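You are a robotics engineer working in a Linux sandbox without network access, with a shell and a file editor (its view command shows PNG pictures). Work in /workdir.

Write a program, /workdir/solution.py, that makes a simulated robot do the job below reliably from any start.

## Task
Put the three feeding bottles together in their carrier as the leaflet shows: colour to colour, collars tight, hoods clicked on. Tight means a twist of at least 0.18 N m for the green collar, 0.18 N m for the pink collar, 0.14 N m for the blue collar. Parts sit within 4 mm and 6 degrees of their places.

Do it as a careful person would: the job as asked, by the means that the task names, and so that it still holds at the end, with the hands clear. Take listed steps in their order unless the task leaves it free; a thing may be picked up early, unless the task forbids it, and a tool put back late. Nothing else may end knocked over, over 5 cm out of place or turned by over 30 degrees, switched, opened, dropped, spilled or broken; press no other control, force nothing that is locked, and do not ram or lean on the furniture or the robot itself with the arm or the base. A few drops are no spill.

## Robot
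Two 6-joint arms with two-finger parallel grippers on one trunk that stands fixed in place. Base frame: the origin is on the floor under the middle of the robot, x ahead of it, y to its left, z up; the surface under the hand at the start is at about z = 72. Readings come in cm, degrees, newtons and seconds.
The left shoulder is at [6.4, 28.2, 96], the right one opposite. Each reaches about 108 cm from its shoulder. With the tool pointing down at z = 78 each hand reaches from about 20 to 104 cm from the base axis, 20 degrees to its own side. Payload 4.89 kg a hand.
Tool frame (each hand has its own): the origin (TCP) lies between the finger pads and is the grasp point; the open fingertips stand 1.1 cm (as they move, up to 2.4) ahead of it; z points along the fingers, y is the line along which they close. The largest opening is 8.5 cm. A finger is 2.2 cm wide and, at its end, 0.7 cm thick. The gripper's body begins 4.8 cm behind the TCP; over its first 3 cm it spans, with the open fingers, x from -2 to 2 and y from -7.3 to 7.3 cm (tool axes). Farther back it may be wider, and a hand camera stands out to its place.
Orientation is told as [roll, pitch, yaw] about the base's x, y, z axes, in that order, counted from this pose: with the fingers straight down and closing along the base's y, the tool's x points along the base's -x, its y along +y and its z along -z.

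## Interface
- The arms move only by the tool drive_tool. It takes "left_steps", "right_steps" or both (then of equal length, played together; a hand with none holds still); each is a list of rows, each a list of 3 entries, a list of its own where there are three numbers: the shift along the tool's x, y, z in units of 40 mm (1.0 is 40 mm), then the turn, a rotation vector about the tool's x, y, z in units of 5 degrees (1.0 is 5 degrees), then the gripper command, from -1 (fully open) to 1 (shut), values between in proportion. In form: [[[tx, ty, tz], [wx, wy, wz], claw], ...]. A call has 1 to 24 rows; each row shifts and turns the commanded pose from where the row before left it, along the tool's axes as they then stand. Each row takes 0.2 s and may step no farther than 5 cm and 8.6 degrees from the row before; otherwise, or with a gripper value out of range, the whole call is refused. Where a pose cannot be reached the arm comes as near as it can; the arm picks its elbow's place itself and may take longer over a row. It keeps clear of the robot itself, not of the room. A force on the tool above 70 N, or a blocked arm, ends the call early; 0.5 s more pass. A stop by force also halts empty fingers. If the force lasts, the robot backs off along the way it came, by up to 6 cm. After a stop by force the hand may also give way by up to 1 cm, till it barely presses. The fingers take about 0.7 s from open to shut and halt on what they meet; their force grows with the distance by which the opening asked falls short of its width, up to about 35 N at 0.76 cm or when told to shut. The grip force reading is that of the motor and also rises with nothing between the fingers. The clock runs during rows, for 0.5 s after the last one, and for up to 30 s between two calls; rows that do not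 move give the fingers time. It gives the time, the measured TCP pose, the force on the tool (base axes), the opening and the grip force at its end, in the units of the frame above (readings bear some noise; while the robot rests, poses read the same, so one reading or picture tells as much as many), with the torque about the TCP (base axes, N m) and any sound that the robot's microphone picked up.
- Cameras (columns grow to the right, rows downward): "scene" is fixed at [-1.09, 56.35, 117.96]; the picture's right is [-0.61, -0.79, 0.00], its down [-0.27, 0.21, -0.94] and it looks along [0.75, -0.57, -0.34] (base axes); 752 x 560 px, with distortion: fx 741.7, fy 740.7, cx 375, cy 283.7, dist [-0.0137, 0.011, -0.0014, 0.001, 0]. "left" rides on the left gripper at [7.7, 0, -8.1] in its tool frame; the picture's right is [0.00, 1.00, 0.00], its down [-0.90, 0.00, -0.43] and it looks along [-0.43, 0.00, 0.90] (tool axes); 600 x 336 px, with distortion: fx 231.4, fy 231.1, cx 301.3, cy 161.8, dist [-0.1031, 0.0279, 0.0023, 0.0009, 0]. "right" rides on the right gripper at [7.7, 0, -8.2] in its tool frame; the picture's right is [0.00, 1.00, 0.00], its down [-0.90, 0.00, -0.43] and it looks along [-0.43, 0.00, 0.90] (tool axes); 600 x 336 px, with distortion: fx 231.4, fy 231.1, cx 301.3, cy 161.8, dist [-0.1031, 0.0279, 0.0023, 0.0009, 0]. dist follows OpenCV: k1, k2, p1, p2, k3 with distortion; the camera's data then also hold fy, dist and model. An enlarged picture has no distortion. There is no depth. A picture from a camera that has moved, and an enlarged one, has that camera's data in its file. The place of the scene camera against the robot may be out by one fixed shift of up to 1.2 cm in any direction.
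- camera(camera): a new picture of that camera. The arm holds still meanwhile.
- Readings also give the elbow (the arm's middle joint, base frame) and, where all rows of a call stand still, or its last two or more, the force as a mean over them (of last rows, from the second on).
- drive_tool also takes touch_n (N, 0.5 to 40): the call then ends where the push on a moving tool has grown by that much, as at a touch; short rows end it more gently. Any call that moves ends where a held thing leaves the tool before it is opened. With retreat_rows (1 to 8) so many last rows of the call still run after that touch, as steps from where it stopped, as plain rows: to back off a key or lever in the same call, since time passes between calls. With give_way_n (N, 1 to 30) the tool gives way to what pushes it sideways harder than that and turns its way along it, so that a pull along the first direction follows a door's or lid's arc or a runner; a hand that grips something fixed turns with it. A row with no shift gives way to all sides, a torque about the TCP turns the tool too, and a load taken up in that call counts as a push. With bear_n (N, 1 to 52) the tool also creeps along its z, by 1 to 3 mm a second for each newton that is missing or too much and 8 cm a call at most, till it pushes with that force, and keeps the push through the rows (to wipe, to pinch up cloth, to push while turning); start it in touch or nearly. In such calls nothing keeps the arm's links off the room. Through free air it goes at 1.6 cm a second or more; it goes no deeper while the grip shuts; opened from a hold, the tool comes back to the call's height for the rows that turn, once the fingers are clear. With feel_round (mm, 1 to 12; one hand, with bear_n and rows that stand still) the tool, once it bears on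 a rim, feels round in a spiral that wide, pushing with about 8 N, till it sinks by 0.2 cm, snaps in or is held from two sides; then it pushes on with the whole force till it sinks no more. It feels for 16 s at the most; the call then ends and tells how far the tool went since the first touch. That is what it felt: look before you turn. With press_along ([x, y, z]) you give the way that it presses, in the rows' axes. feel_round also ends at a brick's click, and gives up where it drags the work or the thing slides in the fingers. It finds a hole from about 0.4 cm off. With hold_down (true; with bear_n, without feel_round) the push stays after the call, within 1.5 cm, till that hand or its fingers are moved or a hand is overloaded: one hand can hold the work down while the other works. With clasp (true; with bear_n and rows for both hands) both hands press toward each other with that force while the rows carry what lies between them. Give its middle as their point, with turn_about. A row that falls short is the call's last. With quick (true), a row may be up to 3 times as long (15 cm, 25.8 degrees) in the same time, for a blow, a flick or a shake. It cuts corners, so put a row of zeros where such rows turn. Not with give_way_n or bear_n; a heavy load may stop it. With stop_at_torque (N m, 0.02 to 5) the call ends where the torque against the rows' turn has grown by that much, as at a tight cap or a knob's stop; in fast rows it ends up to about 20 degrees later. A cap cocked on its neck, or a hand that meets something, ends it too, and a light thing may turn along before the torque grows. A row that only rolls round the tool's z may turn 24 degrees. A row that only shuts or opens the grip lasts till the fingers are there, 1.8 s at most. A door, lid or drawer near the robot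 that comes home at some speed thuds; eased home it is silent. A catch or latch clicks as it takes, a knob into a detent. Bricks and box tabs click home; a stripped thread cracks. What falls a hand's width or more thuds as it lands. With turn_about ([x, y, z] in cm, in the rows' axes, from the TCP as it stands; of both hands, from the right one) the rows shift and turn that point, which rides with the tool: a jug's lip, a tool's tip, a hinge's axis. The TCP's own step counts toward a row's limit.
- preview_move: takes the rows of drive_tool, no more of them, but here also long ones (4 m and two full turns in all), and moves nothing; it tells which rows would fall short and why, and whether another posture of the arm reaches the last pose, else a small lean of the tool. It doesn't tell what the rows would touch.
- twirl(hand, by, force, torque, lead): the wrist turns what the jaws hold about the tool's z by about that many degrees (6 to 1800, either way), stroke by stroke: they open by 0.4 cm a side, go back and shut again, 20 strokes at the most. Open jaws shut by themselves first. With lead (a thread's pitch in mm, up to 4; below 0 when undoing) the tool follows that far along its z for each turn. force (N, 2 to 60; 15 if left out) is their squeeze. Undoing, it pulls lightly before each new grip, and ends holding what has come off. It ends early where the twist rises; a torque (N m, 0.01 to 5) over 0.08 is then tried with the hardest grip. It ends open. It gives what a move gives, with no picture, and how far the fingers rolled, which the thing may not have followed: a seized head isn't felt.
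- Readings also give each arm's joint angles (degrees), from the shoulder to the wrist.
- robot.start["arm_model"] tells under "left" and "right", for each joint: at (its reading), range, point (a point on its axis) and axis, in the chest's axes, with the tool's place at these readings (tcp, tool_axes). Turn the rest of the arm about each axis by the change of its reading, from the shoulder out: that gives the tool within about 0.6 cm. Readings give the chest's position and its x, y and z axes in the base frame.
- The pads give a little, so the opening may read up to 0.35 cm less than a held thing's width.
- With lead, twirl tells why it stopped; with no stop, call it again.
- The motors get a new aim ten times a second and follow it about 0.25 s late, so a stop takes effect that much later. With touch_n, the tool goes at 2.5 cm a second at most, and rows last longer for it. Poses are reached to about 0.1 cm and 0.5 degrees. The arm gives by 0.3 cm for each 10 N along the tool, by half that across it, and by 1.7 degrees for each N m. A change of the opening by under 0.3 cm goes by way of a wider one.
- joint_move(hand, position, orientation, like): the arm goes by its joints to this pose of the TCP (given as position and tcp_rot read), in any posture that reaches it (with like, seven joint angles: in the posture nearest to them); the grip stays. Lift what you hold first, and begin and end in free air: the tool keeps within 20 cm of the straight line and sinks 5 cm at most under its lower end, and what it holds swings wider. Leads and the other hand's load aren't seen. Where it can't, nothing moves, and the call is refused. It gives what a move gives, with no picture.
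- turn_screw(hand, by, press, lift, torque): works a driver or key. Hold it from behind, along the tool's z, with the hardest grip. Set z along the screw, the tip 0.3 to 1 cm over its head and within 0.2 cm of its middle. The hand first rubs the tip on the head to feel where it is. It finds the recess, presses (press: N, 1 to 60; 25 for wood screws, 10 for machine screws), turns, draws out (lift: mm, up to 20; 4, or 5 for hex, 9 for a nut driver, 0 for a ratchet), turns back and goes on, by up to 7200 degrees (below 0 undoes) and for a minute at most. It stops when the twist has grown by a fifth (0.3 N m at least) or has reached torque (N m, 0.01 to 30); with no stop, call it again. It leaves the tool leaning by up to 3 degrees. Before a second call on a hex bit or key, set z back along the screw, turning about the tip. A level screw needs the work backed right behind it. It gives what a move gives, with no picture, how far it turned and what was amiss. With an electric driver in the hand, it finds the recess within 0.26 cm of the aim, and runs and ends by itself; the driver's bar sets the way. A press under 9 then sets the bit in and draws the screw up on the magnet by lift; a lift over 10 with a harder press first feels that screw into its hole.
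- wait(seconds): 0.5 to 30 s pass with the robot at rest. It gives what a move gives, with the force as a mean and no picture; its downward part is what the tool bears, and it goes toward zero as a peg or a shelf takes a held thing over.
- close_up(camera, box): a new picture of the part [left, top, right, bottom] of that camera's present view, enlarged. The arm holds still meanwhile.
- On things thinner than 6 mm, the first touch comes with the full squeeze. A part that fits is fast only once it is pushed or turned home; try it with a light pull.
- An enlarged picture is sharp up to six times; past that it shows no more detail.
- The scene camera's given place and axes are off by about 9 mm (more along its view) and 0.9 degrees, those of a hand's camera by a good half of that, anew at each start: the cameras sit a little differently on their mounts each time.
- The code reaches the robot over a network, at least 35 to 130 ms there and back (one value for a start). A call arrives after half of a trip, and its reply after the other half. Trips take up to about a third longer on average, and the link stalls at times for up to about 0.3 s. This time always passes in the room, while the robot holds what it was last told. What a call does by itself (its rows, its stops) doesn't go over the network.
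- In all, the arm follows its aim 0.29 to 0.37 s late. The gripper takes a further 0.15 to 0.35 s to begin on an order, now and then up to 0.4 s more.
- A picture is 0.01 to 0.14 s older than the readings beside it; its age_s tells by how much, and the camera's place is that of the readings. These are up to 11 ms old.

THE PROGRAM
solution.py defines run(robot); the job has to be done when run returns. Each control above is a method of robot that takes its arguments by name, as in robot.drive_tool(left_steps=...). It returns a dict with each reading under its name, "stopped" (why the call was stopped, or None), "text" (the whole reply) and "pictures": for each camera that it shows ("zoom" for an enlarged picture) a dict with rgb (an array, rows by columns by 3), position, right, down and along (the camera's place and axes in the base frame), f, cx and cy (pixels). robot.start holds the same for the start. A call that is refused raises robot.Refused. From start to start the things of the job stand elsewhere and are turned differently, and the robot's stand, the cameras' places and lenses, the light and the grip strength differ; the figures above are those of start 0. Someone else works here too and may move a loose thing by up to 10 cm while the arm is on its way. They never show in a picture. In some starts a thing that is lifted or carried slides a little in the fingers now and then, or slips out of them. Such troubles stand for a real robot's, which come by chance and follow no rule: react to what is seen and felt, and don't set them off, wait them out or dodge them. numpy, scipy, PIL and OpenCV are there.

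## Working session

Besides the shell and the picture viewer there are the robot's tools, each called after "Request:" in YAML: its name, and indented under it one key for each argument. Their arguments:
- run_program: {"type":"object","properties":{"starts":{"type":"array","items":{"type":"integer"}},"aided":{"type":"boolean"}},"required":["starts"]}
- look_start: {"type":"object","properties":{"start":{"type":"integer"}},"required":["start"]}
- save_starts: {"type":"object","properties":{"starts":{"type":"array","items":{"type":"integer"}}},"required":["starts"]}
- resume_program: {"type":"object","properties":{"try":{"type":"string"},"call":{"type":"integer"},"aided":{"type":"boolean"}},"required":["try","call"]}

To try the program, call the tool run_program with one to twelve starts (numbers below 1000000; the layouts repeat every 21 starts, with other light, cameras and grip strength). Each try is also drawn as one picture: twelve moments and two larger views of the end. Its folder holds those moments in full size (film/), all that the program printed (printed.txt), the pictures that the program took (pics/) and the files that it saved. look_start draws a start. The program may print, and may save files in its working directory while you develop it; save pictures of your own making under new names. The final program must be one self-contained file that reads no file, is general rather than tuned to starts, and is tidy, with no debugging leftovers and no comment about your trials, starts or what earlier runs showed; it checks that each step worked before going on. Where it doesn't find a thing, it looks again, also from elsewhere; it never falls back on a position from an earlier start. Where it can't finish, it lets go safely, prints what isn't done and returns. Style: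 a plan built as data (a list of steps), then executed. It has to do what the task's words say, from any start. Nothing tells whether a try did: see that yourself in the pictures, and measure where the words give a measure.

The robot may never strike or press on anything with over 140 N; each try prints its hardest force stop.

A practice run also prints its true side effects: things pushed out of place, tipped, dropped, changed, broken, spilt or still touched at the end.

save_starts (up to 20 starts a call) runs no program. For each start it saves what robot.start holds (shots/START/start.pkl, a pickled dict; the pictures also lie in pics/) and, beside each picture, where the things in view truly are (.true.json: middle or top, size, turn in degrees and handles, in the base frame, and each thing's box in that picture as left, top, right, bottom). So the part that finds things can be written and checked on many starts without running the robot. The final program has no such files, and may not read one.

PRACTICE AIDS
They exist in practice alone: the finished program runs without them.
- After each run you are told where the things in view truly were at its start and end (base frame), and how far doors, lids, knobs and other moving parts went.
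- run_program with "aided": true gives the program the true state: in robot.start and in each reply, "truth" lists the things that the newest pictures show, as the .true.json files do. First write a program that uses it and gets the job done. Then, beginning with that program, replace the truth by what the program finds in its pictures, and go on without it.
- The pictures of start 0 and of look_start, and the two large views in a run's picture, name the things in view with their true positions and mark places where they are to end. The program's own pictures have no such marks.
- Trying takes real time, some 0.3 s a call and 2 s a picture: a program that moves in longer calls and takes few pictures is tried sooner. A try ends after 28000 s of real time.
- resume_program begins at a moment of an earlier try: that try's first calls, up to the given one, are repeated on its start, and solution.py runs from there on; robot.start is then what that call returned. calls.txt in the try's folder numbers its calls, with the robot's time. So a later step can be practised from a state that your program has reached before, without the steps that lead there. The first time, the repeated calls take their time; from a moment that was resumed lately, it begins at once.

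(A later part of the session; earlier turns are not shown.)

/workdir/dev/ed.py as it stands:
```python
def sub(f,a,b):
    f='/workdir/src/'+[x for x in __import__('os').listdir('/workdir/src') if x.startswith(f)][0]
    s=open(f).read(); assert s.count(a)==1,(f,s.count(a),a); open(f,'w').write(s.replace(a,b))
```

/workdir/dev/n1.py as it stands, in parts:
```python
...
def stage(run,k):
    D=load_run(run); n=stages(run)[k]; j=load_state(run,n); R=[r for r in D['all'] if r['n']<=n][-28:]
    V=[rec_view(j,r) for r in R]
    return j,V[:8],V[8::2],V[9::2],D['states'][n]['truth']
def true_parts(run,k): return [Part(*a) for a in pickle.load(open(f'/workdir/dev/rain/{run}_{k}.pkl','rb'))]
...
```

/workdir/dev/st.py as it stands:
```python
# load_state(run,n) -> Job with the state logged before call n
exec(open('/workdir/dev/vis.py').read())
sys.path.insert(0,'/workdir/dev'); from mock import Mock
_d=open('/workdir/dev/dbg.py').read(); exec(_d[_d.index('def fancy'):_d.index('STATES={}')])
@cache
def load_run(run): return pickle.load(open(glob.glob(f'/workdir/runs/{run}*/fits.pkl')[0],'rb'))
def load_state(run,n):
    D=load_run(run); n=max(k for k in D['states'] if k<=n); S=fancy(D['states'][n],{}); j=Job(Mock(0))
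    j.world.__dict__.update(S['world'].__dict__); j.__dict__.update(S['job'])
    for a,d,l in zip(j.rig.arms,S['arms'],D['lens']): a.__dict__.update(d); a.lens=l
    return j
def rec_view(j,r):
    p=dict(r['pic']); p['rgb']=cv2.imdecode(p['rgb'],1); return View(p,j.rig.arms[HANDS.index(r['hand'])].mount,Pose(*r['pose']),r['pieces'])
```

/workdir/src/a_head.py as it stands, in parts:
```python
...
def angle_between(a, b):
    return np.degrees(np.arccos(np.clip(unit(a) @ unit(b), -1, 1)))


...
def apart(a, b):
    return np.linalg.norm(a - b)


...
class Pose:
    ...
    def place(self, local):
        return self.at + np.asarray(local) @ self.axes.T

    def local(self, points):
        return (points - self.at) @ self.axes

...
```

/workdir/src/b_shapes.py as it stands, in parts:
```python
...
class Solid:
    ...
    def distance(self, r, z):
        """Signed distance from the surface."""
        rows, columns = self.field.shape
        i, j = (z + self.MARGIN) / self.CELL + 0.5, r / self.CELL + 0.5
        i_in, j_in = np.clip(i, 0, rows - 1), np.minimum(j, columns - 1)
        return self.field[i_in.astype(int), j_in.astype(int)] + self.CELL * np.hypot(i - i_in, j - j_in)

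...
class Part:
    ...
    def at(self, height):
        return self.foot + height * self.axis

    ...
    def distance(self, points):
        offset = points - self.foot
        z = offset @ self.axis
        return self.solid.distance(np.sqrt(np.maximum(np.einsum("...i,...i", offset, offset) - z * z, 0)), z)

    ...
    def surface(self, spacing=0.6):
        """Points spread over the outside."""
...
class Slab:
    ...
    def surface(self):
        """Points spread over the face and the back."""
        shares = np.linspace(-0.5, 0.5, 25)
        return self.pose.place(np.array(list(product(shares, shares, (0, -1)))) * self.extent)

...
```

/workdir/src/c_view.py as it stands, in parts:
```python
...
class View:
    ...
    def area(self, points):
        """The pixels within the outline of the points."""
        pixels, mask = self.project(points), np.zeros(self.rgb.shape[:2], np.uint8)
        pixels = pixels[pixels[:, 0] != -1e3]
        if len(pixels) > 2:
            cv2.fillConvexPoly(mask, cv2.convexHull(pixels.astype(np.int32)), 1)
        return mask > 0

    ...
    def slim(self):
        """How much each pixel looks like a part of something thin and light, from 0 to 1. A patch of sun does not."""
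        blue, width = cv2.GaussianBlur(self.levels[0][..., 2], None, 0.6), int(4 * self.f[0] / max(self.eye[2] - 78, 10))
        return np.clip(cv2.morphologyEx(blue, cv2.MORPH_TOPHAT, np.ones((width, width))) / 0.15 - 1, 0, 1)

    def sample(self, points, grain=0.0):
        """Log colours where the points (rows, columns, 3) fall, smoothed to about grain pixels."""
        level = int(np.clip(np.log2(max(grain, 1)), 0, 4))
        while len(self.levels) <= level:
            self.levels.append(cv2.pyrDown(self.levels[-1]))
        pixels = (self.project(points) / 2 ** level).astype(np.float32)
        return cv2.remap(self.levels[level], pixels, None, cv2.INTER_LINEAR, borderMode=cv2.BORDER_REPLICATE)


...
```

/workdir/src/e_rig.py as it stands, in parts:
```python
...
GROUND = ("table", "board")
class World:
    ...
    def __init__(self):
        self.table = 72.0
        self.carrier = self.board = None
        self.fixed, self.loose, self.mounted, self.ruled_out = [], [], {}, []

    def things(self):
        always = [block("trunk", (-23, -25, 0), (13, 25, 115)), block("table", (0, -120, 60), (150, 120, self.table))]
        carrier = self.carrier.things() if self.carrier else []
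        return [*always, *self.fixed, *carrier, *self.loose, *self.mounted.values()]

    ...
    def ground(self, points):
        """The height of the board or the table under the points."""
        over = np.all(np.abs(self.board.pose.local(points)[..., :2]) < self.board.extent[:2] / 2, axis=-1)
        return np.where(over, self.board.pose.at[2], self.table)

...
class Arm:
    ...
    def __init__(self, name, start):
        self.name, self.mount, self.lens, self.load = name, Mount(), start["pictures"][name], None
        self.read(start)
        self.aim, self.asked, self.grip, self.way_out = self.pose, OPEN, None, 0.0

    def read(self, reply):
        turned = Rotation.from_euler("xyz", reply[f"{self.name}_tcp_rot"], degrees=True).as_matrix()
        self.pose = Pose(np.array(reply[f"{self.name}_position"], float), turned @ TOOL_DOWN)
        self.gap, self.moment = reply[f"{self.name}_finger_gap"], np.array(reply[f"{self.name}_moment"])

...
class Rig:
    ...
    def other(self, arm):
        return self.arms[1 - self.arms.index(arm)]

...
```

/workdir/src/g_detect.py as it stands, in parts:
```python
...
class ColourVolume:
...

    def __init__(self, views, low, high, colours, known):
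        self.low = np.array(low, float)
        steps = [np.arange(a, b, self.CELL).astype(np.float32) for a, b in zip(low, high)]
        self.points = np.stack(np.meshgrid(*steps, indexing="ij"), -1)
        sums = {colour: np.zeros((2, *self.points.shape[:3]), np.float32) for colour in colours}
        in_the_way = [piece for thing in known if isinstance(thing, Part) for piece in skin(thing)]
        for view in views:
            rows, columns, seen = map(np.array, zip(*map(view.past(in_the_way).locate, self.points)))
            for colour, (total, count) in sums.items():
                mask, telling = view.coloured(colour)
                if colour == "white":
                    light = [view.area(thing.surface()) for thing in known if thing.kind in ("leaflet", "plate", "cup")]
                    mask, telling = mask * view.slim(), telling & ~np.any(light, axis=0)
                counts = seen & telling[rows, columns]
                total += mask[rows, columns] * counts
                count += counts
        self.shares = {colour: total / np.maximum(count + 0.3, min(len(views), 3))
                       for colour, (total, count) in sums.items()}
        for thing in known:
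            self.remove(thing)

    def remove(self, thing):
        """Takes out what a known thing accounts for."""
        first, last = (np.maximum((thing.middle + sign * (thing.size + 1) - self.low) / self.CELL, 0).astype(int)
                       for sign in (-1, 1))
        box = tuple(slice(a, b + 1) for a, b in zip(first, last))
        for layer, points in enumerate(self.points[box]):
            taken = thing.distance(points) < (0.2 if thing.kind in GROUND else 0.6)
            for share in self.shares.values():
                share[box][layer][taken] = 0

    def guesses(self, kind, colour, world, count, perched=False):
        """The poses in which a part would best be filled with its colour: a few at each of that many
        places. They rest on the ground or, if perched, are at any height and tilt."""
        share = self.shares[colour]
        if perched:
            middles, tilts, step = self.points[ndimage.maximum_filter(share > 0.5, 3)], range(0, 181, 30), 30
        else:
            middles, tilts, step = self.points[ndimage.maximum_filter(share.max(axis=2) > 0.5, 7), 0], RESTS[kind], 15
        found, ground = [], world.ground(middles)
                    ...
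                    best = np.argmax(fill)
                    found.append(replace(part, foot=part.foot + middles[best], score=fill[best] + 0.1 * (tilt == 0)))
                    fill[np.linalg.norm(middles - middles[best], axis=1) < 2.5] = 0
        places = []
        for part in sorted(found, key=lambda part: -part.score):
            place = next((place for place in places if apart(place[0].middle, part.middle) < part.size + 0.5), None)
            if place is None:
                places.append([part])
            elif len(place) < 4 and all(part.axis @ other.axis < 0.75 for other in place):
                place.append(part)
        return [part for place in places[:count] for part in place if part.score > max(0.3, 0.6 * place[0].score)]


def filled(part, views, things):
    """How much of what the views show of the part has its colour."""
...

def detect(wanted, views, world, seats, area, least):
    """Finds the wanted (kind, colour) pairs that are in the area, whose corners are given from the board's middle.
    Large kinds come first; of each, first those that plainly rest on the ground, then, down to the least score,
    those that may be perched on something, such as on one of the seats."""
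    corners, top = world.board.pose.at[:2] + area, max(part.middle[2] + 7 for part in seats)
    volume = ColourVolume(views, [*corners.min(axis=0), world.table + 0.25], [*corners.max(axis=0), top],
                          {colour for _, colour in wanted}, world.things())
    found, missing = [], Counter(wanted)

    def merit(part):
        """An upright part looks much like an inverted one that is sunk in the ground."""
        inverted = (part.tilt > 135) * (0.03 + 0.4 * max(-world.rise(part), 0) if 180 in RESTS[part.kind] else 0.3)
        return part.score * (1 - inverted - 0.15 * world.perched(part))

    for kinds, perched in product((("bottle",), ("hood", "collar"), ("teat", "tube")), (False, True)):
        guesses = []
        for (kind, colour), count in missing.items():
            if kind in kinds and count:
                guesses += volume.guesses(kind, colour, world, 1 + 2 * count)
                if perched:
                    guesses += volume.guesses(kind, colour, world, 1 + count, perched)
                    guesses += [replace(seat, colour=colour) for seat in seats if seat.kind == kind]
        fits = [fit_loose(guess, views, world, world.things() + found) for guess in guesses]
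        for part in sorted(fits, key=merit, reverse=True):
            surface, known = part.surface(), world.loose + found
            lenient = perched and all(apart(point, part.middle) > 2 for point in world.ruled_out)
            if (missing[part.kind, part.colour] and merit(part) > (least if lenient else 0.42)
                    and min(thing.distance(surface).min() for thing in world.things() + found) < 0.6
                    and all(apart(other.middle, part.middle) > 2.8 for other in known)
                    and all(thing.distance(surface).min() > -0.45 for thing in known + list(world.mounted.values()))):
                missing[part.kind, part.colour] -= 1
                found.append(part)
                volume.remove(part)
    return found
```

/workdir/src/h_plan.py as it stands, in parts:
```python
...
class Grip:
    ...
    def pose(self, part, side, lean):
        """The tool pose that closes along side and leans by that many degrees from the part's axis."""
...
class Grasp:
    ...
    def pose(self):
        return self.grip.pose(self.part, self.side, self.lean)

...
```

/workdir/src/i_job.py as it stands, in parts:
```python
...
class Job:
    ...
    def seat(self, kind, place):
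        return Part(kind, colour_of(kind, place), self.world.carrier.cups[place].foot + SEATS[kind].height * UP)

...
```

View /workdir/dev/o.png

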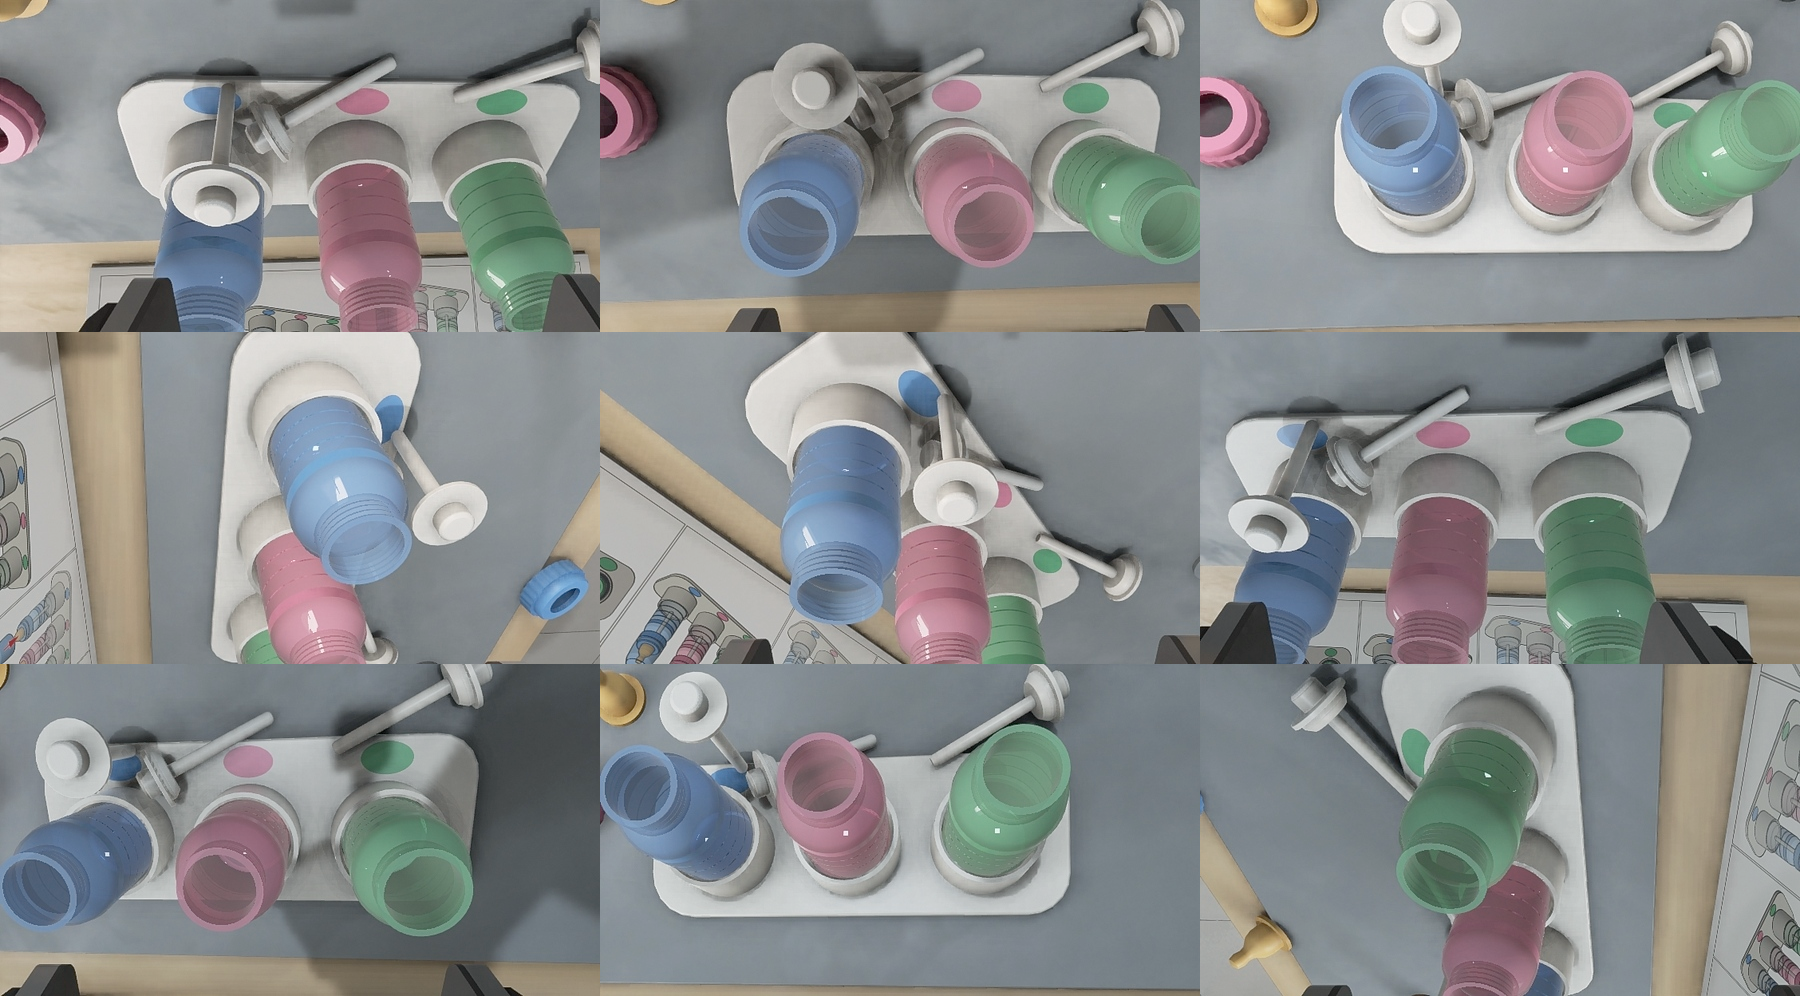

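View /workdir/dev/o_1.png

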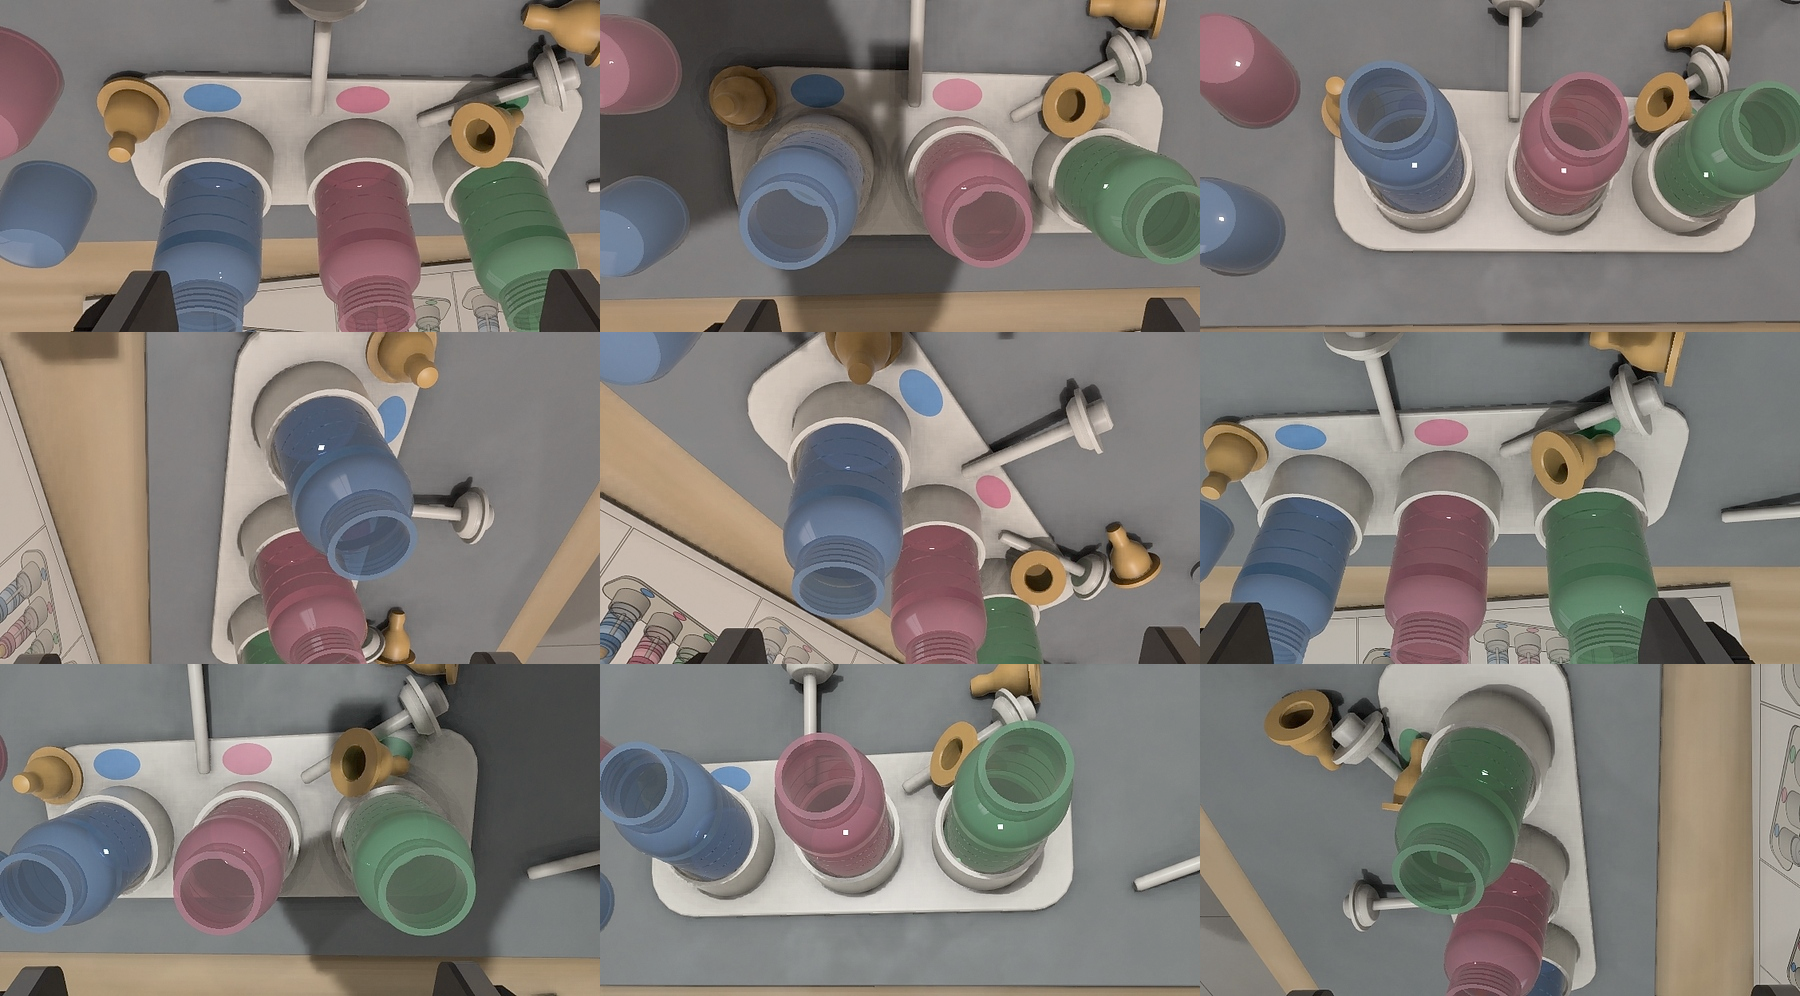

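```bash
cd /workdir; cp -r src dev/src_ctx11a; cat > /tmp/e.py <<'EOF'
exec(open('/workdir/dev/ed.py').read())
sub('c','''    def sample(self, points, grain=0.0):''','''    def uneven(self):
        """How much each pixel looks like a part of something other than a plain surface, from 0 to 1."""
        light, width = cv2.GaussianBlur(self.levels[0].mean(axis=-1), None, 1), int(0.5 * self.f[0] / max(self.eye[2] - 74, 10))
        return np.clip(cv2.morphologyEx(light, cv2.MORPH_GRADIENT, np.ones((width, width))) / 0.1 - 1, 0, 1)

    def sample(self, points, grain=0.0):''')
sub('g','def __init__(self, views, low, high, colours, known):','def __init__(self, views, low, high, colours, known, close):')
sub('g','''                    light = [view.area(thing.surface()) for thing in known if thing.kind in ("leaflet", "plate", "cup")]
                    mask, telling = mask * view.slim(), telling & ~np.any(light, axis=0)
''','''                    leaflet, carrier = (np.any([view.area(thing.surface()) for thing in known if thing.kind in kinds], axis=0)
                                        for kinds in (("leaflet",), ("plate", "cup")))
                    mask = mask * np.where(carrier, view.uneven(), view.slim())
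                    telling = telling & ~leaflet & (close | ~carrier)
''')
sub('g','(0.2 if thing.kind in GROUND else 0.6)','(0.2 if thing.kind in (*GROUND, "plate") else 0.6)')
sub('g','def guesses(self, kind, colour, world, count, perched=False):','def guesses(self, kind, colour, world, count, perched=False, each=4):')
sub('g','len(place) < 4 and','len(place) < each and')
sub('g','def detect(wanted, views, world, seats, area, least):','def detect(wanted, views, world, seats, area, least, close=False):')
sub('g','for _, colour in wanted}, world.things())','for _, colour in wanted}, world.things(), close)')
sub('g','("teat", "tube")), (False, True)):','("teat", "tube")), (True,) if close else (False, True)):')
sub('g','world, 1 + count, perched)','world, 1 + count, perched, 12 if close else 4)')
sub('e','''        over = np.all(np.abs(self.board.pose.local(points)[..., :2]) < self.board.extent[:2] / 2, axis=-1)
        return np.where(over, self.board.pose.at[2], self.table)''','''        slabs = (self.carrier.plate, self.board)
        over = [np.all(np.abs(slab.pose.local(points)[..., :2]) < slab.extent[:2] / 2, axis=-1) for slab in slabs]
        return np.select(over, [slab.pose.at[2] for slab in slabs], self.table)''')
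EOF
python /tmp/e.py; cat > dev/n4.py <<'EOF'
# close detection of each rained part when it alone is missing; and of a part that is not there
exec(open('/workdir/dev/n1.py').read().split("if sys.argv[0]")[0])
_fl=fit_loose; FITS=[]
def fit_loose(*a,**k): r=_fl(*a,**k); FITS.append(r); return r
ks=[int(a) for a in sys.argv[1]]
for run in sys.argv[2:]:
    load_run.cache_clear()
    for k in ks:
        kinds=(('tube',),('teat',),('collar','hood'))[k]
        j,V,W,Z,T=stage('037_start'+run,k); w=j.world; TP=[p for p in true_parts('037_start'+run,k) if p.kind!='bottle']
        for p in TP:
            rel=p.middle-w.carrier.pose.at
            if p.kind not in kinds or w.carrier.plate.distance(p.middle)>4.5: continue
            w.loose=[q for q in TP if q is not p]; left=rel[1]>0; vs=Z[5:] if left else Z[:5]; t=time.time(); FITS.clear()
            c=w.carrier.pose.place([-2,5 if left else -5,0])-w.board.pose.at
            F=detect([(p.kind,p.colour)],vs,w,[j.seat('tube','pink')],c[:2]+np.array([[-13,-13],[13,13]]),0.1,True)
            bad=max([f.score for f in FITS if apart(f.middle,p.middle)>4]+[0]); alt=max([f.score for f in FITS if angle_between(f.axis,p.axis)>20]+[0])
            s='NONE' if not F else f'sc {F[0].score:.2f} d {apart(F[0].middle,p.middle):.1f} ang {angle_between(F[0].axis,p.axis):.0f}'+(' WRONG' if apart(F[0].middle,p.middle)>.6 or angle_between(F[0].axis,p.axis)>12 else '')
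            print(run,p.name,rel.round(1),'tilt',round(p.tilt),s,f'| elsewhere {bad:.2f} turned {alt:.2f} n {len(FITS)} {time.time()-t:.0f}s',flush=True)
EOF
export OMP_NUM_THREADS=1; time (python dev/n4.py 012 6006 6008 6009 6010 > /tmp/n4a.txt 2>&1 &  python dev/n4.py 012 6011 6012 6017 6019 > /tmp/n4b.txt 2>&1; wait); cat /tmp/n4a.txt /tmp/n4b.txt | sort -k3,3 -s
```

```text
6006 green collar [-5.5  5.8  1. ] tilt 179 sc 0.46 d 0.0 ang 1 | elsewhere 0.09 turned 0.34 n 21 2s
6006 pink collar [-5.  -2.7  1.1] tilt 1 sc 0.52 d 0.0 ang 1 | elsewhere 0.14 turned 0.40 n 25 2s
6006 blue collar [ -3.7 -13.7   0.9] tilt 11 sc 0.58 d 0.0 ang 2 | elsewhere 0.09 turned 0.28 n 30 3s
6010 blue collar [ -3.8 -12.9   1. ] tilt 13 sc 0.10 d 3.6 ang 79 WRONG | elsewhere 0.12 turned 0.38 n 28 2s
6012 pink collar [-9.6 -3.4  2. ] tilt 90 sc 0.20 d 1.0 ang 69 WRONG | elsewhere 0.23 turned 0.42 n 25 2s
6012 blue collar [-5.2 -2.5  1. ] tilt 179 sc 0.61 d 0.0 ang 1 | elsewhere 0.08 turned 0.45 n 24 2s
6017 green collar [-8.3  1.8  0.4] tilt 179 sc 0.50 d 0.0 ang 1 | elsewhere 0.06 turned 0.37 n 24 2s
6017 blue collar [-2.  -3.6  2.5] tilt 90 sc 0.66 d 0.0 ang 0 | elsewhere 0.13 turned 0.48 n 24 2s
6019 green collar [-5.4 12.1  0.9] tilt 163 sc 0.58 d 0.0 ang 1 | elsewhere 0.00 turned 0.41 n 19 2s
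6006 green hood [-9.4  0.6  1.9] tilt 179 sc 0.45 d 0.0 ang 1 | elsewhere 0.00 turned 0.35 n 16 2s
6006 blue hood [-5.2 -9.7  3.3] tilt 60 sc 0.44 d 0.2 ang 4 | elsewhere 0.00 turned 0.30 n 17 2s
6008 green hood [-7.7  8.6  1.8] tilt 97 sc 0.49 d 0.0 ang 1 | elsewhere 0.00 turned 0.24 n 14 2s
6008 pink hood [-6.1  2.4  2.5] tilt 178 sc 0.41 d 0.0 ang 0 | elsewhere 0.00 turned 0.28 n 16 2s
6009 green hood [-9.5  3.4  2.2] tilt 153 sc 0.47 d 0.0 ang 1 | elsewhere 0.00 turned 0.32 n 16 1s
6009 pink hood [-5.4  0.8  3.3] tilt 104 sc 0.51 d 0.0 ang 0 | elsewhere 0.00 turned 0.43 n 16 2s
6010 green hood [-8.8 -5.2  2. ] tilt 180 sc 0.49 d 0.0 ang 0 | elsewhere 0.00 turned 0.38 n 15 1s
6010 pink hood [-7.4  3.8  2.3] tilt 143 sc 0.47 d 0.0 ang 0 | elsewhere 0.00 turned 0.28 n 13 1s
6012 pink hood [-8.2  9.4  1.8] tilt 97 sc 0.58 d 0.0 ang 0 | elsewhere 0.00 turned 0.37 n 16 2s
6017 blue hood [-7.5 -4.2  3.7] tilt 111 sc 0.50 d 0.1 ang 1 | elsewhere 0.00 turned 0.47 n 16 2s
6006 amber teat [-6.9 -1.9  0.6] tilt 114 sc 0.53 d 0.0 ang 0 | elsewhere 0.18 turned 0.26 n 25 2s
6006 amber teat [-3.4 12.4  2. ] tilt 0 sc 0.56 d 0.1 ang 1 | elsewhere 0.18 turned 0.30 n 28 2s
6006 amber teat [-4.4  4.5  1.8] tilt 137 sc 0.64 d 0.0 ang 1 | elsewhere 0.00 turned 0.39 n 20 2s
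6008 amber teat [-5.9 -4.1  0.9] tilt 123 sc 0.56 d 0.0 ang 0 | elsewhere 0.19 turned 0.33 n 25 2s
6008 amber teat [-4.8  5.1  1.9] tilt 147 sc 0.68 d 0.0 ang 0 | elsewhere 0.18 turned 0.36 n 18 2s
6009 amber teat [-6.6 -3.4  0.9] tilt 122 sc 0.57 d 0.0 ang 0 | elsewhere 0.16 turned 0.31 n 19 2s
6009 amber teat [-8.2  8.8  0.6] tilt 111 sc 0.61 d 0.0 ang 0 | elsewhere 0.43 turned 0.43 n 27 2s
6009 amber teat [-5.7 -9.2  0.9] tilt 123 sc 0.26 d 16.1 ang 69 WRONG | elsewhere 0.57 turned 0.57 n 27 2s
6010 amber teat [ -4.  -12.3   2. ] tilt 0 sc 0.59 d 0.0 ang 0 | elsewhere 0.44 turned 0.44 n 28 2s
6010 amber teat [-9.9  9.5  0.6] tilt 111 sc 0.60 d 0.1 ang 2 | elsewhere 0.07 turned 0.28 n 21 1s
6010 amber teat [-4.1  7.6  1.6] tilt 128 sc 0.28 d 2.4 ang 139 WRONG | elsewhere 0.00 turned 0.29 n 20 1s
6011 amber teat [-6.2  0.8  0.9] tilt 102 sc 0.47 d 0.1 ang 0 | elsewhere 0.00 turned 0.24 n 17 2s
6011 amber teat [-8.   3.9  0.5] tilt 111 sc 0.52 d 0.1 ang 1 | elsewhere 0.12 turned 0.28 n 21 2s
6012 amber teat [-5.8 12.6  0.9] tilt 123 sc 0.58 d 0.0 ang 0 | elsewhere 0.00 turned 0.33 n 18 2s
6012 amber teat [ -1.4 -15.8   1.9] tilt 63 sc 0.59 d 0.1 ang 3 | elsewhere 0.00 turned 0.22 n 16 1s
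6012 amber teat [-7.2  0.2  2.1] tilt 40 sc 0.30 d 1.6 ang 58 WRONG | elsewhere 0.00 turned 0.33 n 19 2s
6017 amber teat [-5.6 -1.2  2. ] tilt 1 sc 0.53 d 0.0 ang 0 | elsewhere 0.20 turned 0.28 n 25 2s
6017 amber teat [-6.2 -6.3  1.1] tilt 135 sc 0.28 d 2.6 ang 139 WRONG | elsewhere 0.00 turned 0.28 n 19 1s
6017 amber teat [-7.7  9.5  0.6] tilt 111 sc 0.60 d 0.0 ang 0 | elsewhere 0.15 turned 0.30 n 22 1s
6019 amber teat [-4.3 -2.5  2.1] tilt 162 sc 0.23 d 3.6 ang 170 WRONG | elsewhere 0.00 turned 0.27 n 16 1s
6019 amber teat [-7.5 -0.5  1.1] tilt 136 sc 0.64 d 0.0 ang 0 | elsewhere 0.23 turned 0.37 n 26 2s
6006 white tube [-5.5 -5.7  0.9] tilt 84 sc 0.50 d 0.1 ang 0 | elsewhere 0.26 turned 0.26 n 24 3s
6008 white tube [-9.1  1.1  0.9] tilt 84 sc 0.61 d 0.0 ang 1 | elsewhere 0.17 turned 0.23 n 29 3s
6008 white tube [-8.7 -7.7  0.9] tilt 84 sc 0.65 d 0.1 ang 0 | elsewhere 0.12 turned 0.23 n 22 3s
6009 white tube [-5.8 12.5  0.9] tilt 85 sc 0.53 d 0.1 ang 1 | elsewhere 0.22 turned 0.22 n 25 3s
6009 white tube [-7.7 -0.8  0.9] tilt 85 sc 0.54 d 0.0 ang 0 | elsewhere 0.23 turned 0.23 n 26 3s
6009 white tube [-8.  -8.3  0.9] tilt 84 sc 0.61 d 0.0 ang 0 | elsewhere 0.33 turned 0.33 n 20 2s
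6010 white tube [-5.4  7.1  0.9] tilt 84 sc 0.42 d 0.1 ang 1 | elsewhere 0.23 turned 0.27 n 24 2s
6010 white tube [-8.2 -2.6  0.9] tilt 84 sc 0.44 d 0.1 ang 1 | elsewhere 0.18 turned 0.23 n 30 3s
6011 white tube [-5.1 -6.5  0.9] tilt 85 sc 0.59 d 0.0 ang 0 | elsewhere 0.25 turned 0.25 n 22 3s
6011 white tube [-5.2  8.7  4.3] tilt 0 sc 0.45 d 0.0 ang 0 | elsewhere 0.31 turned 0.31 n 22 3s
6012 white tube [-3.6 15.6  0.9] tilt 84 sc 0.20 d 22.6 ang 21 WRONG | elsewhere 0.20 turned 0.20 n 19 3s
6012 white tube [-7.7  2.3  1. ] tilt 85 sc 0.20 d 2.1 ang 141 WRONG | elsewhere 0.20 turned 0.32 n 29 3s
6012 white tube [-7.1 -2.2  0.9] tilt 85 sc 0.55 d 0.0 ang 0 | elsewhere 0.29 turned 0.29 n 20 3s
6017 white tube [-5.1 10.3  4.3] tilt 0 sc 0.32 d 0.0 ang 0 | elsewhere 0.17 turned 0.17 n 17 2s
6017 white tube [-5.6 -7.8  0.9] tilt 85 sc 0.36 d 0.0 ang 0 | elsewhere 0.15 turned 0.15 n 23 2s
6017 white tube [-7.8 -4.1  1. ] tilt 85 sc 0.41 d 0.0 ang 1 | elsewhere 0.16 turned 0.24 n 24 2s
6019 white tube [-5.2 -2.3  0.9] tilt 75 sc 0.34 d 0.0 ang 0 | elsewhere 0.20 turned 0.20 n 20 2s
6019 white tube [-7.1  8.9  0.9] tilt 84 sc 0.58 d 0.0 ang 0 | elsewhere 0.21 turned 0.21 n 24 2s
6019 white tube [-5.3 -7.3  4.3] tilt 0 sc 0.47 d 0.0 ang 0 | elsewhere 0.33 turned 0.33 n 19 2s
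real	1m4.227s
user	2m1.639s
sys	0m0.368s
```

```bash
cd /workdir; cat > /tmp/e.py <<'EOF'
s=open('/workdir/dev/n4.py').read()
s+='''            if 'WRONG' in s or 'NONE' in s or p.kind=='tube':
                g=_fl(p,vs,w,w.things()); b=max(FITS,key=lambda f:f.score); fi=lambda q:filled(q,vs,w.things())
                e=max([f for f in FITS if angle_between(f.axis,p.axis)>20 or apart(f.middle,p.middle)>2],key=lambda f:f.score/max(fi(f),.01)**.5)
                print(f'      true sc {g.score:.2f} fill {fi(g):.2f} ang {angle_between(g.axis,p.axis):.0f}; best {b.score:.2f} ang {angle_between(b.axis,p.axis):.0f} d {apart(b.middle,p.middle):.1f}; wrong {e.score:.2f} fill {fi(e):.2f} pen {min(t.distance(e.surface()).min() for t in w.things()):.2f}; nearest {min(apart(q.middle,p.middle) for q in w.loose):.1f} pen {min(t.distance(p.surface()).min() for t in w.things()):.2f}')
'''
open('/workdir/dev/n4.py','w').write(s)
exec(open('/workdir/dev/ed.py').read())
sub('g','> 2.8 for other in known)','> 2.8 for other in known if other.colour == part.colour)')
EOF
python /tmp/e.py; export OMP_NUM_THREADS=1; time (python dev/n4.py 012 6006 6008 6009 6010 > /tmp/n4a.txt 2>&1 &  python dev/n4.py 012 6011 6012 6017 6019 > /tmp/n4b.txt 2>&1; wait); cat /tmp/n4a.txt /tmp/n4b.txt | grep -B1 '^   ' | grep -v '^--'
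```

```text
6006 white tube [-5.5 -5.7  0.9] tilt 84 sc 0.50 d 0.1 ang 0 | elsewhere 0.26 turned 0.26 n 24 3s
      true sc 0.50 fill 0.82 ang 0; best 0.50 ang 0 d 0.1; wrong 0.26 fill 0.76 pen 0.02; nearest 8.8 pen -0.03
6008 white tube [-9.1  1.1  0.9] tilt 84 sc 0.61 d 0.0 ang 1 | elsewhere 0.17 turned 0.23 n 29 3s
      true sc 0.61 fill 0.81 ang 1; best 0.61 ang 1 d 0.0; wrong 0.23 fill 0.61 pen -0.16; nearest 8.8 pen 0.05
6008 white tube [-8.7 -7.7  0.9] tilt 84 sc 0.65 d 0.1 ang 0 | elsewhere 0.12 turned 0.23 n 22 3s
      true sc 0.65 fill 0.87 ang 0; best 0.65 ang 0 d 0.1; wrong 0.23 fill 0.72 pen 0.70; nearest 8.8 pen 0.06
6009 white tube [-5.8 12.5  0.9] tilt 85 sc 0.53 d 0.1 ang 1 | elsewhere 0.22 turned 0.22 n 25 3s
      true sc 0.53 fill 0.80 ang 1; best 0.53 ang 1 d 0.1; wrong 0.22 fill 0.63 pen -0.05; nearest 13.4 pen 0.03
6009 white tube [-7.7 -0.8  0.9] tilt 85 sc 0.54 d 0.0 ang 0 | elsewhere 0.23 turned 0.23 n 26 3s
      true sc 0.54 fill 0.81 ang 0; best 0.54 ang 0 d 0.0; wrong 0.23 fill 0.58 pen -0.33; nearest 7.5 pen 0.05
6009 white tube [-8.  -8.3  0.9] tilt 84 sc 0.61 d 0.0 ang 0 | elsewhere 0.33 turned 0.33 n 20 3s
      true sc 0.61 fill 0.84 ang 0; best 0.61 ang 0 d 0.0; wrong 0.33 fill 0.69 pen -0.04; nearest 6.7 pen 0.05
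6010 white tube [-5.4  7.1  0.9] tilt 84 sc 0.42 d 0.1 ang 1 | elsewhere 0.23 turned 0.27 n 24 3s
      true sc 0.42 fill 0.71 ang 1; best 0.42 ang 1 d 0.1; wrong 0.27 fill 0.88 pen -0.28; nearest 9.0 pen 0.01
6010 white tube [-8.2 -2.6  0.9] tilt 84 sc 0.44 d 0.1 ang 1 | elsewhere 0.18 turned 0.23 n 30 4s
      true sc 0.44 fill 0.68 ang 1; best 0.44 ang 1 d 0.1; wrong 0.23 fill 0.69 pen -0.01; nearest 5.7 pen 0.01
6011 white tube [-5.1 -6.5  0.9] tilt 85 sc 0.59 d 0.0 ang 0 | elsewhere 0.25 turned 0.25 n 22 3s
      true sc 0.59 fill 0.87 ang 1; best 0.59 ang 0 d 0.0; wrong 0.25 fill 0.72 pen -0.05; nearest 11.2 pen 0.01
6011 white tube [-5.2  8.7  4.3] tilt 0 sc 0.45 d 0.0 ang 0 | elsewhere 0.31 turned 0.31 n 22 3s
      true sc 0.45 fill 0.85 ang 0; best 0.45 ang 0 d 0.0; wrong 0.31 fill 0.81 pen 0.80; nearest 8.9 pen -0.04
6012 white tube [-3.6 15.6  0.9] tilt 84 sc 0.20 d 22.6 ang 21 WRONG | elsewhere 0.20 turned 0.20 n 19 3s
      true sc 0.42 fill 0.59 ang 0; best 0.20 ang 21 d 22.6; wrong 0.19 fill 0.59 pen -0.43; nearest 13.9 pen 0.06
6012 white tube [-7.7  2.3  1. ] tilt 85 sc 0.20 d 2.1 ang 141 WRONG | elsewhere 0.20 turned 0.32 n 29 4s
      true sc 0.48 fill 0.73 ang 0; best 0.32 ang 163 d 2.3; wrong 0.32 fill 0.74 pen -1.18; nearest 4.5 pen 0.05
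6012 white tube [-7.1 -2.2  0.9] tilt 85 sc 0.55 d 0.0 ang 0 | elsewhere 0.29 turned 0.29 n 20 3s
      true sc 0.55 fill 0.84 ang 0; best 0.55 ang 0 d 0.0; wrong 0.29 fill 0.72 pen -0.15; nearest 4.5 pen 0.02
6017 white tube [-5.1 10.3  4.3] tilt 0 sc 0.32 d 0.0 ang 0 | elsewhere 0.18 turned 0.18 n 17 3s
      true sc 0.32 fill 0.67 ang 0; best 0.32 ang 0 d 0.0; wrong 0.18 fill 0.65 pen 1.75; nearest 13.0 pen -0.01
6017 white tube [-5.6 -7.8  0.9] tilt 85 sc 0.36 d 0.0 ang 0 | elsewhere 0.15 turned 0.15 n 23 3s
      true sc 0.36 fill 0.56 ang 1; best 0.36 ang 0 d 0.0; wrong 0.15 fill 0.44 pen 0.02; nearest 4.3 pen 0.03
6017 white tube [-7.8 -4.1  1. ] tilt 85 sc 0.41 d 0.0 ang 1 | elsewhere 0.17 turned 0.24 n 24 3s
      true sc 0.41 fill 0.62 ang 1; best 0.41 ang 1 d 0.0; wrong 0.24 fill 0.63 pen -0.28; nearest 4.3 pen 0.04
6019 white tube [-5.2 -2.3  0.9] tilt 75 sc 0.34 d 0.0 ang 0 | elsewhere 0.20 turned 0.20 n 20 3s
      true sc 0.34 fill 0.54 ang 0; best 0.34 ang 0 d 0.0; wrong 0.17 fill 0.46 pen 0.05; nearest 6.1 pen 0.02
6019 white tube [-7.1  8.9  0.9] tilt 84 sc 0.58 d 0.0 ang 0 | elsewhere 0.21 turned 0.21 n 24 3s
      true sc 0.58 fill 0.82 ang 0; best 0.58 ang 0 d 0.0; wrong 0.21 fill 0.60 pen -0.01; nearest 11.3 pen 0.03
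6019 white tube [-5.3 -7.3  4.3] tilt 0 sc 0.47 d 0.0 ang 0 | elsewhere 0.33 turned 0.33 n 19 3s
      true sc 0.47 fill 0.84 ang 0; best 0.47 ang 0 d 0.0; wrong 0.33 fill 0.79 pen 1.07; nearest 6.1 pen -0.03
real	1m20.192s
user	2m28.914s
sys	0m0.399s
```

```bash
cd /workdir; cat dev/sim.py | head -150
```

```text
# logic mock: sim.py [event=...] starts
import glob,pickle,sys,time,copy
for f in sorted(glob.glob('/workdir/src/*.py')): exec(compile(open(f).read(),f,'exec'))
sys.path.insert(0,'/workdir/dev'); from mock import Mock
class Sim(Mock):
    Refused=KeyboardInterrupt
    def __init__(s,n,opt):
        Mock.__init__(s,n%20); D=pickle.load(open(f'/workdir/dev/worlds/{n}.pkl','rb')); s.opt=opt; s.rng=np.random.default_rng(int(opt.get('seed',0))+n)
        w=s.w=World(); w.carrier=Carrier(Pose(D['c'],np.eye(3)),COLOURS); w.board=Slab('board','slate',Pose(D['c']+[-6,0,-.6],np.eye(3)),np.array([30,74,1.]))
        s.pegs=[Part('peg','grey',w.board.pose.place([-9,y,0])) for y in(17,24.5,32)]; s.leaf=Slab('leaflet','paper',Pose(*D['leaf']),np.array([29.7,42,17.]))
        w.fixed=[w.board,s.leaf]+s.pegs; w.loose=[Part(*a) for a in D['parts']]; s.held={}; s.twist=Counter(); s.gap={h:8.5 for h in HANDS}; s.hits=Counter(); s.r.update(stopped=None,text=''); s.picks=0; s.seated=set()
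    def rest(s,p,tilt=None,radius=8):
        for k in range(200):
            t=s.rng.choice(RESTS[p.kind] if s.opt.get('any') or p.kind in('hood','collar') else RESTS[p.kind][p.kind=='tube':2]) if tilt is None else tilt; ax=turn(heading(s.rng.uniform(0,360)),t)@UP
            q=Part(p.kind,p.colour,np.r_[p.middle[:2]+s.rng.uniform(-1,1,2)*radius*(1+k/50),0]-ax*p.solid.height/2,ax); X=q.surface(); q.foot=q.foot+UP*((s.w.ground(X)-X[:,2]).max()); X=q.surface()
            if X[:,0].min()>s.w.board.pose.at[0]-19 and all(o is p or o.kind in GROUND or o.distance(X).min()>.5 for o in s.w.things()): break
        p.foot,p.axis=q.foot,q.axis; print('   sim: put',p.name,'at',p.middle.round(1),'tilt',round(p.tilt))
    def drive_tool(s,**k):
        h='left' if 'left_steps' in k else 'right'; stop=None; text=''; s.calls+=1; assert 0<len(k[h+'_steps'])<=24
        for row in k[h+'_steps']:
            old=Pose(*s.P[h]); t=s.t; Mock.drive_tool(s,**{h+'_steps':[row]}); s.t=t+.2; s.calls-=1; P=Pose(*s.P[h]); ask=(1-row[2])*4.25
            if posture(h,P).spare<0: s.hits['joint']+=1
            if h in s.held:
                p,rel,wd=s.held[h]
                if ask>wd: del s.held[h]; s.drop(p)
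                elif p in s.seated and ('stop_at_torque' in k or len(s.held)==2 and p.kind in('collar','bottle')):
                    if p.kind=='collar': s.twist[p]+=bearing(old.axes[:,0]@turn(UP,bearing(P.axes[:,0]))); s.r[h+'_moment']=[0,0,max(0,s.twist[p]-700)*.03]; stop=stop or('stop_at_torque' in k and s.twist[p]>704)
                else:
                    q=P.carried(rel); p.foot,p.axis=q.foot,q.axis; s.seated.discard(p)
                    floor=min([c.foot[2]+SEATS[p.kind].height for c in s.w.carrier.cups.values() if apart(c.foot[:2],p.foot[:2])<1] or [p.foot[2]+(s.w.ground(p.surface())-p.surface()[:,2]).max()])
                    if 'touch_n' in k and p.foot[2]<floor:
                        d=UP*(floor-p.foot[2]); p.foot=p.foot+d; s.P[h]=(P.at+d,P.axes); s.r[h+'_position']=(P.at+d).tolist(); stop='touch'; text='heard: snap'*(p.kind=='hood')
                    elif P.at[2]>88 and s.rng.random()<float(s.opt.get('drop',0)) and p.kind in s.opt.get('kind',p.kind):
                        del s.held[h]; s.rest(p,int(s.opt['tilt']) if 'tilt' in s.opt else None); stop='left'
            elif ask<s.gap[h]-.2:
                for p in s.w.loose:
                    rel=P.relative(p); X=rel.surface(.15); X=X[(abs(X[:,0])<1.1)&(X[:,2]<fingertip(ask+(.45 if p.kind=='tube' else 1.3))-.03)&(X[:,2]>-1.6)&(abs(X[:,1])<s.gap[h]/2+.1)]
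                    if len(X) and np.ptp(X[:,1])>ask+.25: s.held[h]=(p,rel,np.ptp(X[:,1])-.05); break
            s.gap[h]=s.r[h+'_finger_gap']=max(ask,s.held[h][2]) if h in s.held else ask
            if h not in s.held: s.r[h+'_moment']=[0,0,0]
            H=hull(h,Pose(*s.P[h]),s.gap[h])
            for o,d in s.w.distances(H).items():
                if d<-.1 and not any(o is v[0] for v in s.held.values()): s.hits[o.kind]+=1
            o=HANDS[h=='left']
            if distance_between(H,hull(o,Pose(*s.P[o]),s.gap[o]))<0: s.hits['arms']+=1
            if stop: break
        s.t+=.6; return dict(s.r,stopped=stop or None,text=text,time=s.t)
    def drop(s,p):
        if any(v[0] is p for v in s.held.values()): return
        for c in s.w.carrier.cups.values():
            if apart(c.foot[:2],p.foot[:2])<1: p.foot=c.foot+UP*(SEATS[p.kind].height-.6*(s.twist[p]>700)); p.axis=UP; s.seated.add(p); return
        if min(abs(p.tilt-t) for t in RESTS[p.kind])>5: s.rest(p,0 if p.tilt<{'hood':44,'teat':56,'collar':68}.get(p.kind,20) else RESTS[p.kind][1],.5)
        else: print('   sim: set down',p.name,p.middle.round(1),round(p.tilt))
    def camera(s,camera):
        if s.calls>40 and s.rng.random()<float(s.opt.get('move',0)):
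            L=[p for p in s.w.loose if p not in s.seated and not any(v[0] is p for v in s.held.values())]
            if L: p=min(L,key=lambda p:apart(p.middle,s.P[camera][0])); s.rest(p,0 if p.tilt<45 else RESTS[p.kind][1],7)
        return Mock.camera(s,camera)
def fit(part,views,reaches,*a,**k):
    if part.kind in('cup','peg'): return replace(part,score=.5)
    t=min((p for p in S.w.loose if p.name==part.name),key=lambda p:apart(p.middle,part.middle))
    return replace(t,foot=t.foot.copy(),score=.5) if apart(t.middle,part.middle)<reaches[0]+.3 else replace(part,score=0.05)
def filled(part,views,others=()): return .8*(fit(part,views,[1.5]).score>.3)
def detect(wanted,views,world,*a):
    free=[p for p in S.w.loose if p not in S.seated and not any(v[0] is p for v in S.held.values())]; n=Counter(wanted); out=[]
    for p in free:
        if n[p.kind,p.colour]: n[p.kind,p.colour]-=1; out.append(replace(p,foot=p.foot.copy(),score=.5))
    return out
find_carrier=lambda *a:S.w.carrier; fit_carrier=lambda *a,**k:(S.w.carrier,.5); find_board=lambda *a:S.w.board; find_pegs=lambda *a:S.pegs; find_leaflet=lambda *a:S.leaf
_J=Job.__init__
def init(s,r):
    global J; J=s; _J(s,r)
Job.__init__=init
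def why(w,arm,stands,work):
    sp=min(posture(arm.name,s[0]).spare for s in stands)
    if sp<4: return -9,f'joint{sp:.0f}'
    X=np.concatenate([hull(arm.name,*s) for s in stands]); a=X[X[:,1]*SIDE[arm.name]<0]
    if len(a) and distance_between(a,parked_beside(arm.name))<ROOMY: return -8,'parked'
    d={t:v for t,v in w.distances(X).items() if t is not work}
    return round(min(d.values()),2),' '.join(f'{t.kind}{v:.1f}' for t,v in d.items() if v<.1)
def explain():
    w=J.world; kind=next(s.part[0] for s in PLAN if not J.has(s))
    for part in [p for p in w.loose if p.kind==kind]:
        print('  why',part.name,(part.middle-w.carrier.pose.at).round(1),part.axis.round(2),'c',w.carrier.pose.at.round())
        level=unit(np.cross(part.axis,UP) if part.tilt>5 else heading(90))
        for grip in GRIPS[kind]:
            R=[]
            for arm,lean,spin in product(J.rig.arms,range(-150,151,10),range(0,360,15)):
                side=turn(part.axis,spin)@level
                if nominal_load(kind,grip,lean) and angle_between(turn(side,lean)@part.axis,UP)<65:
                    g=Grasp(arm,part,grip,side,lean); P=g.pose
                    R.append((*why(w,arm,[(P,grip.width),(P.shifted(LIFT*UP),grip.width,P.relative(part))]+[(P.backed(b),grip.wide) for b in np.linspace(0,g.depth+HOVER,5)],part),arm.name[0],lean,spin))
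            print('    ',grip.width,grip.low,sum(r[0]>.08 for r in R),[(float(r[0]),*r[1:]) for r in sorted(R,reverse=True)[:3]])
opt=dict(a.split('=') for a in sys.argv[1:] if '=' in a)
TRIES=int(opt.get('tries',TRIES))
for n in [int(a) for a in sys.argv[1:] if '=' not in a]:
    S=Sim(n,opt); t=time.time(); run(S); print('==',n,'seated',len(S.seated),'calls',S.calls,'t',round(S.t),'hits',dict(S.hits),'cpu',round(time.time()-t),flush=True)
    if not all(map(J.has,PLAN)): explain()
```

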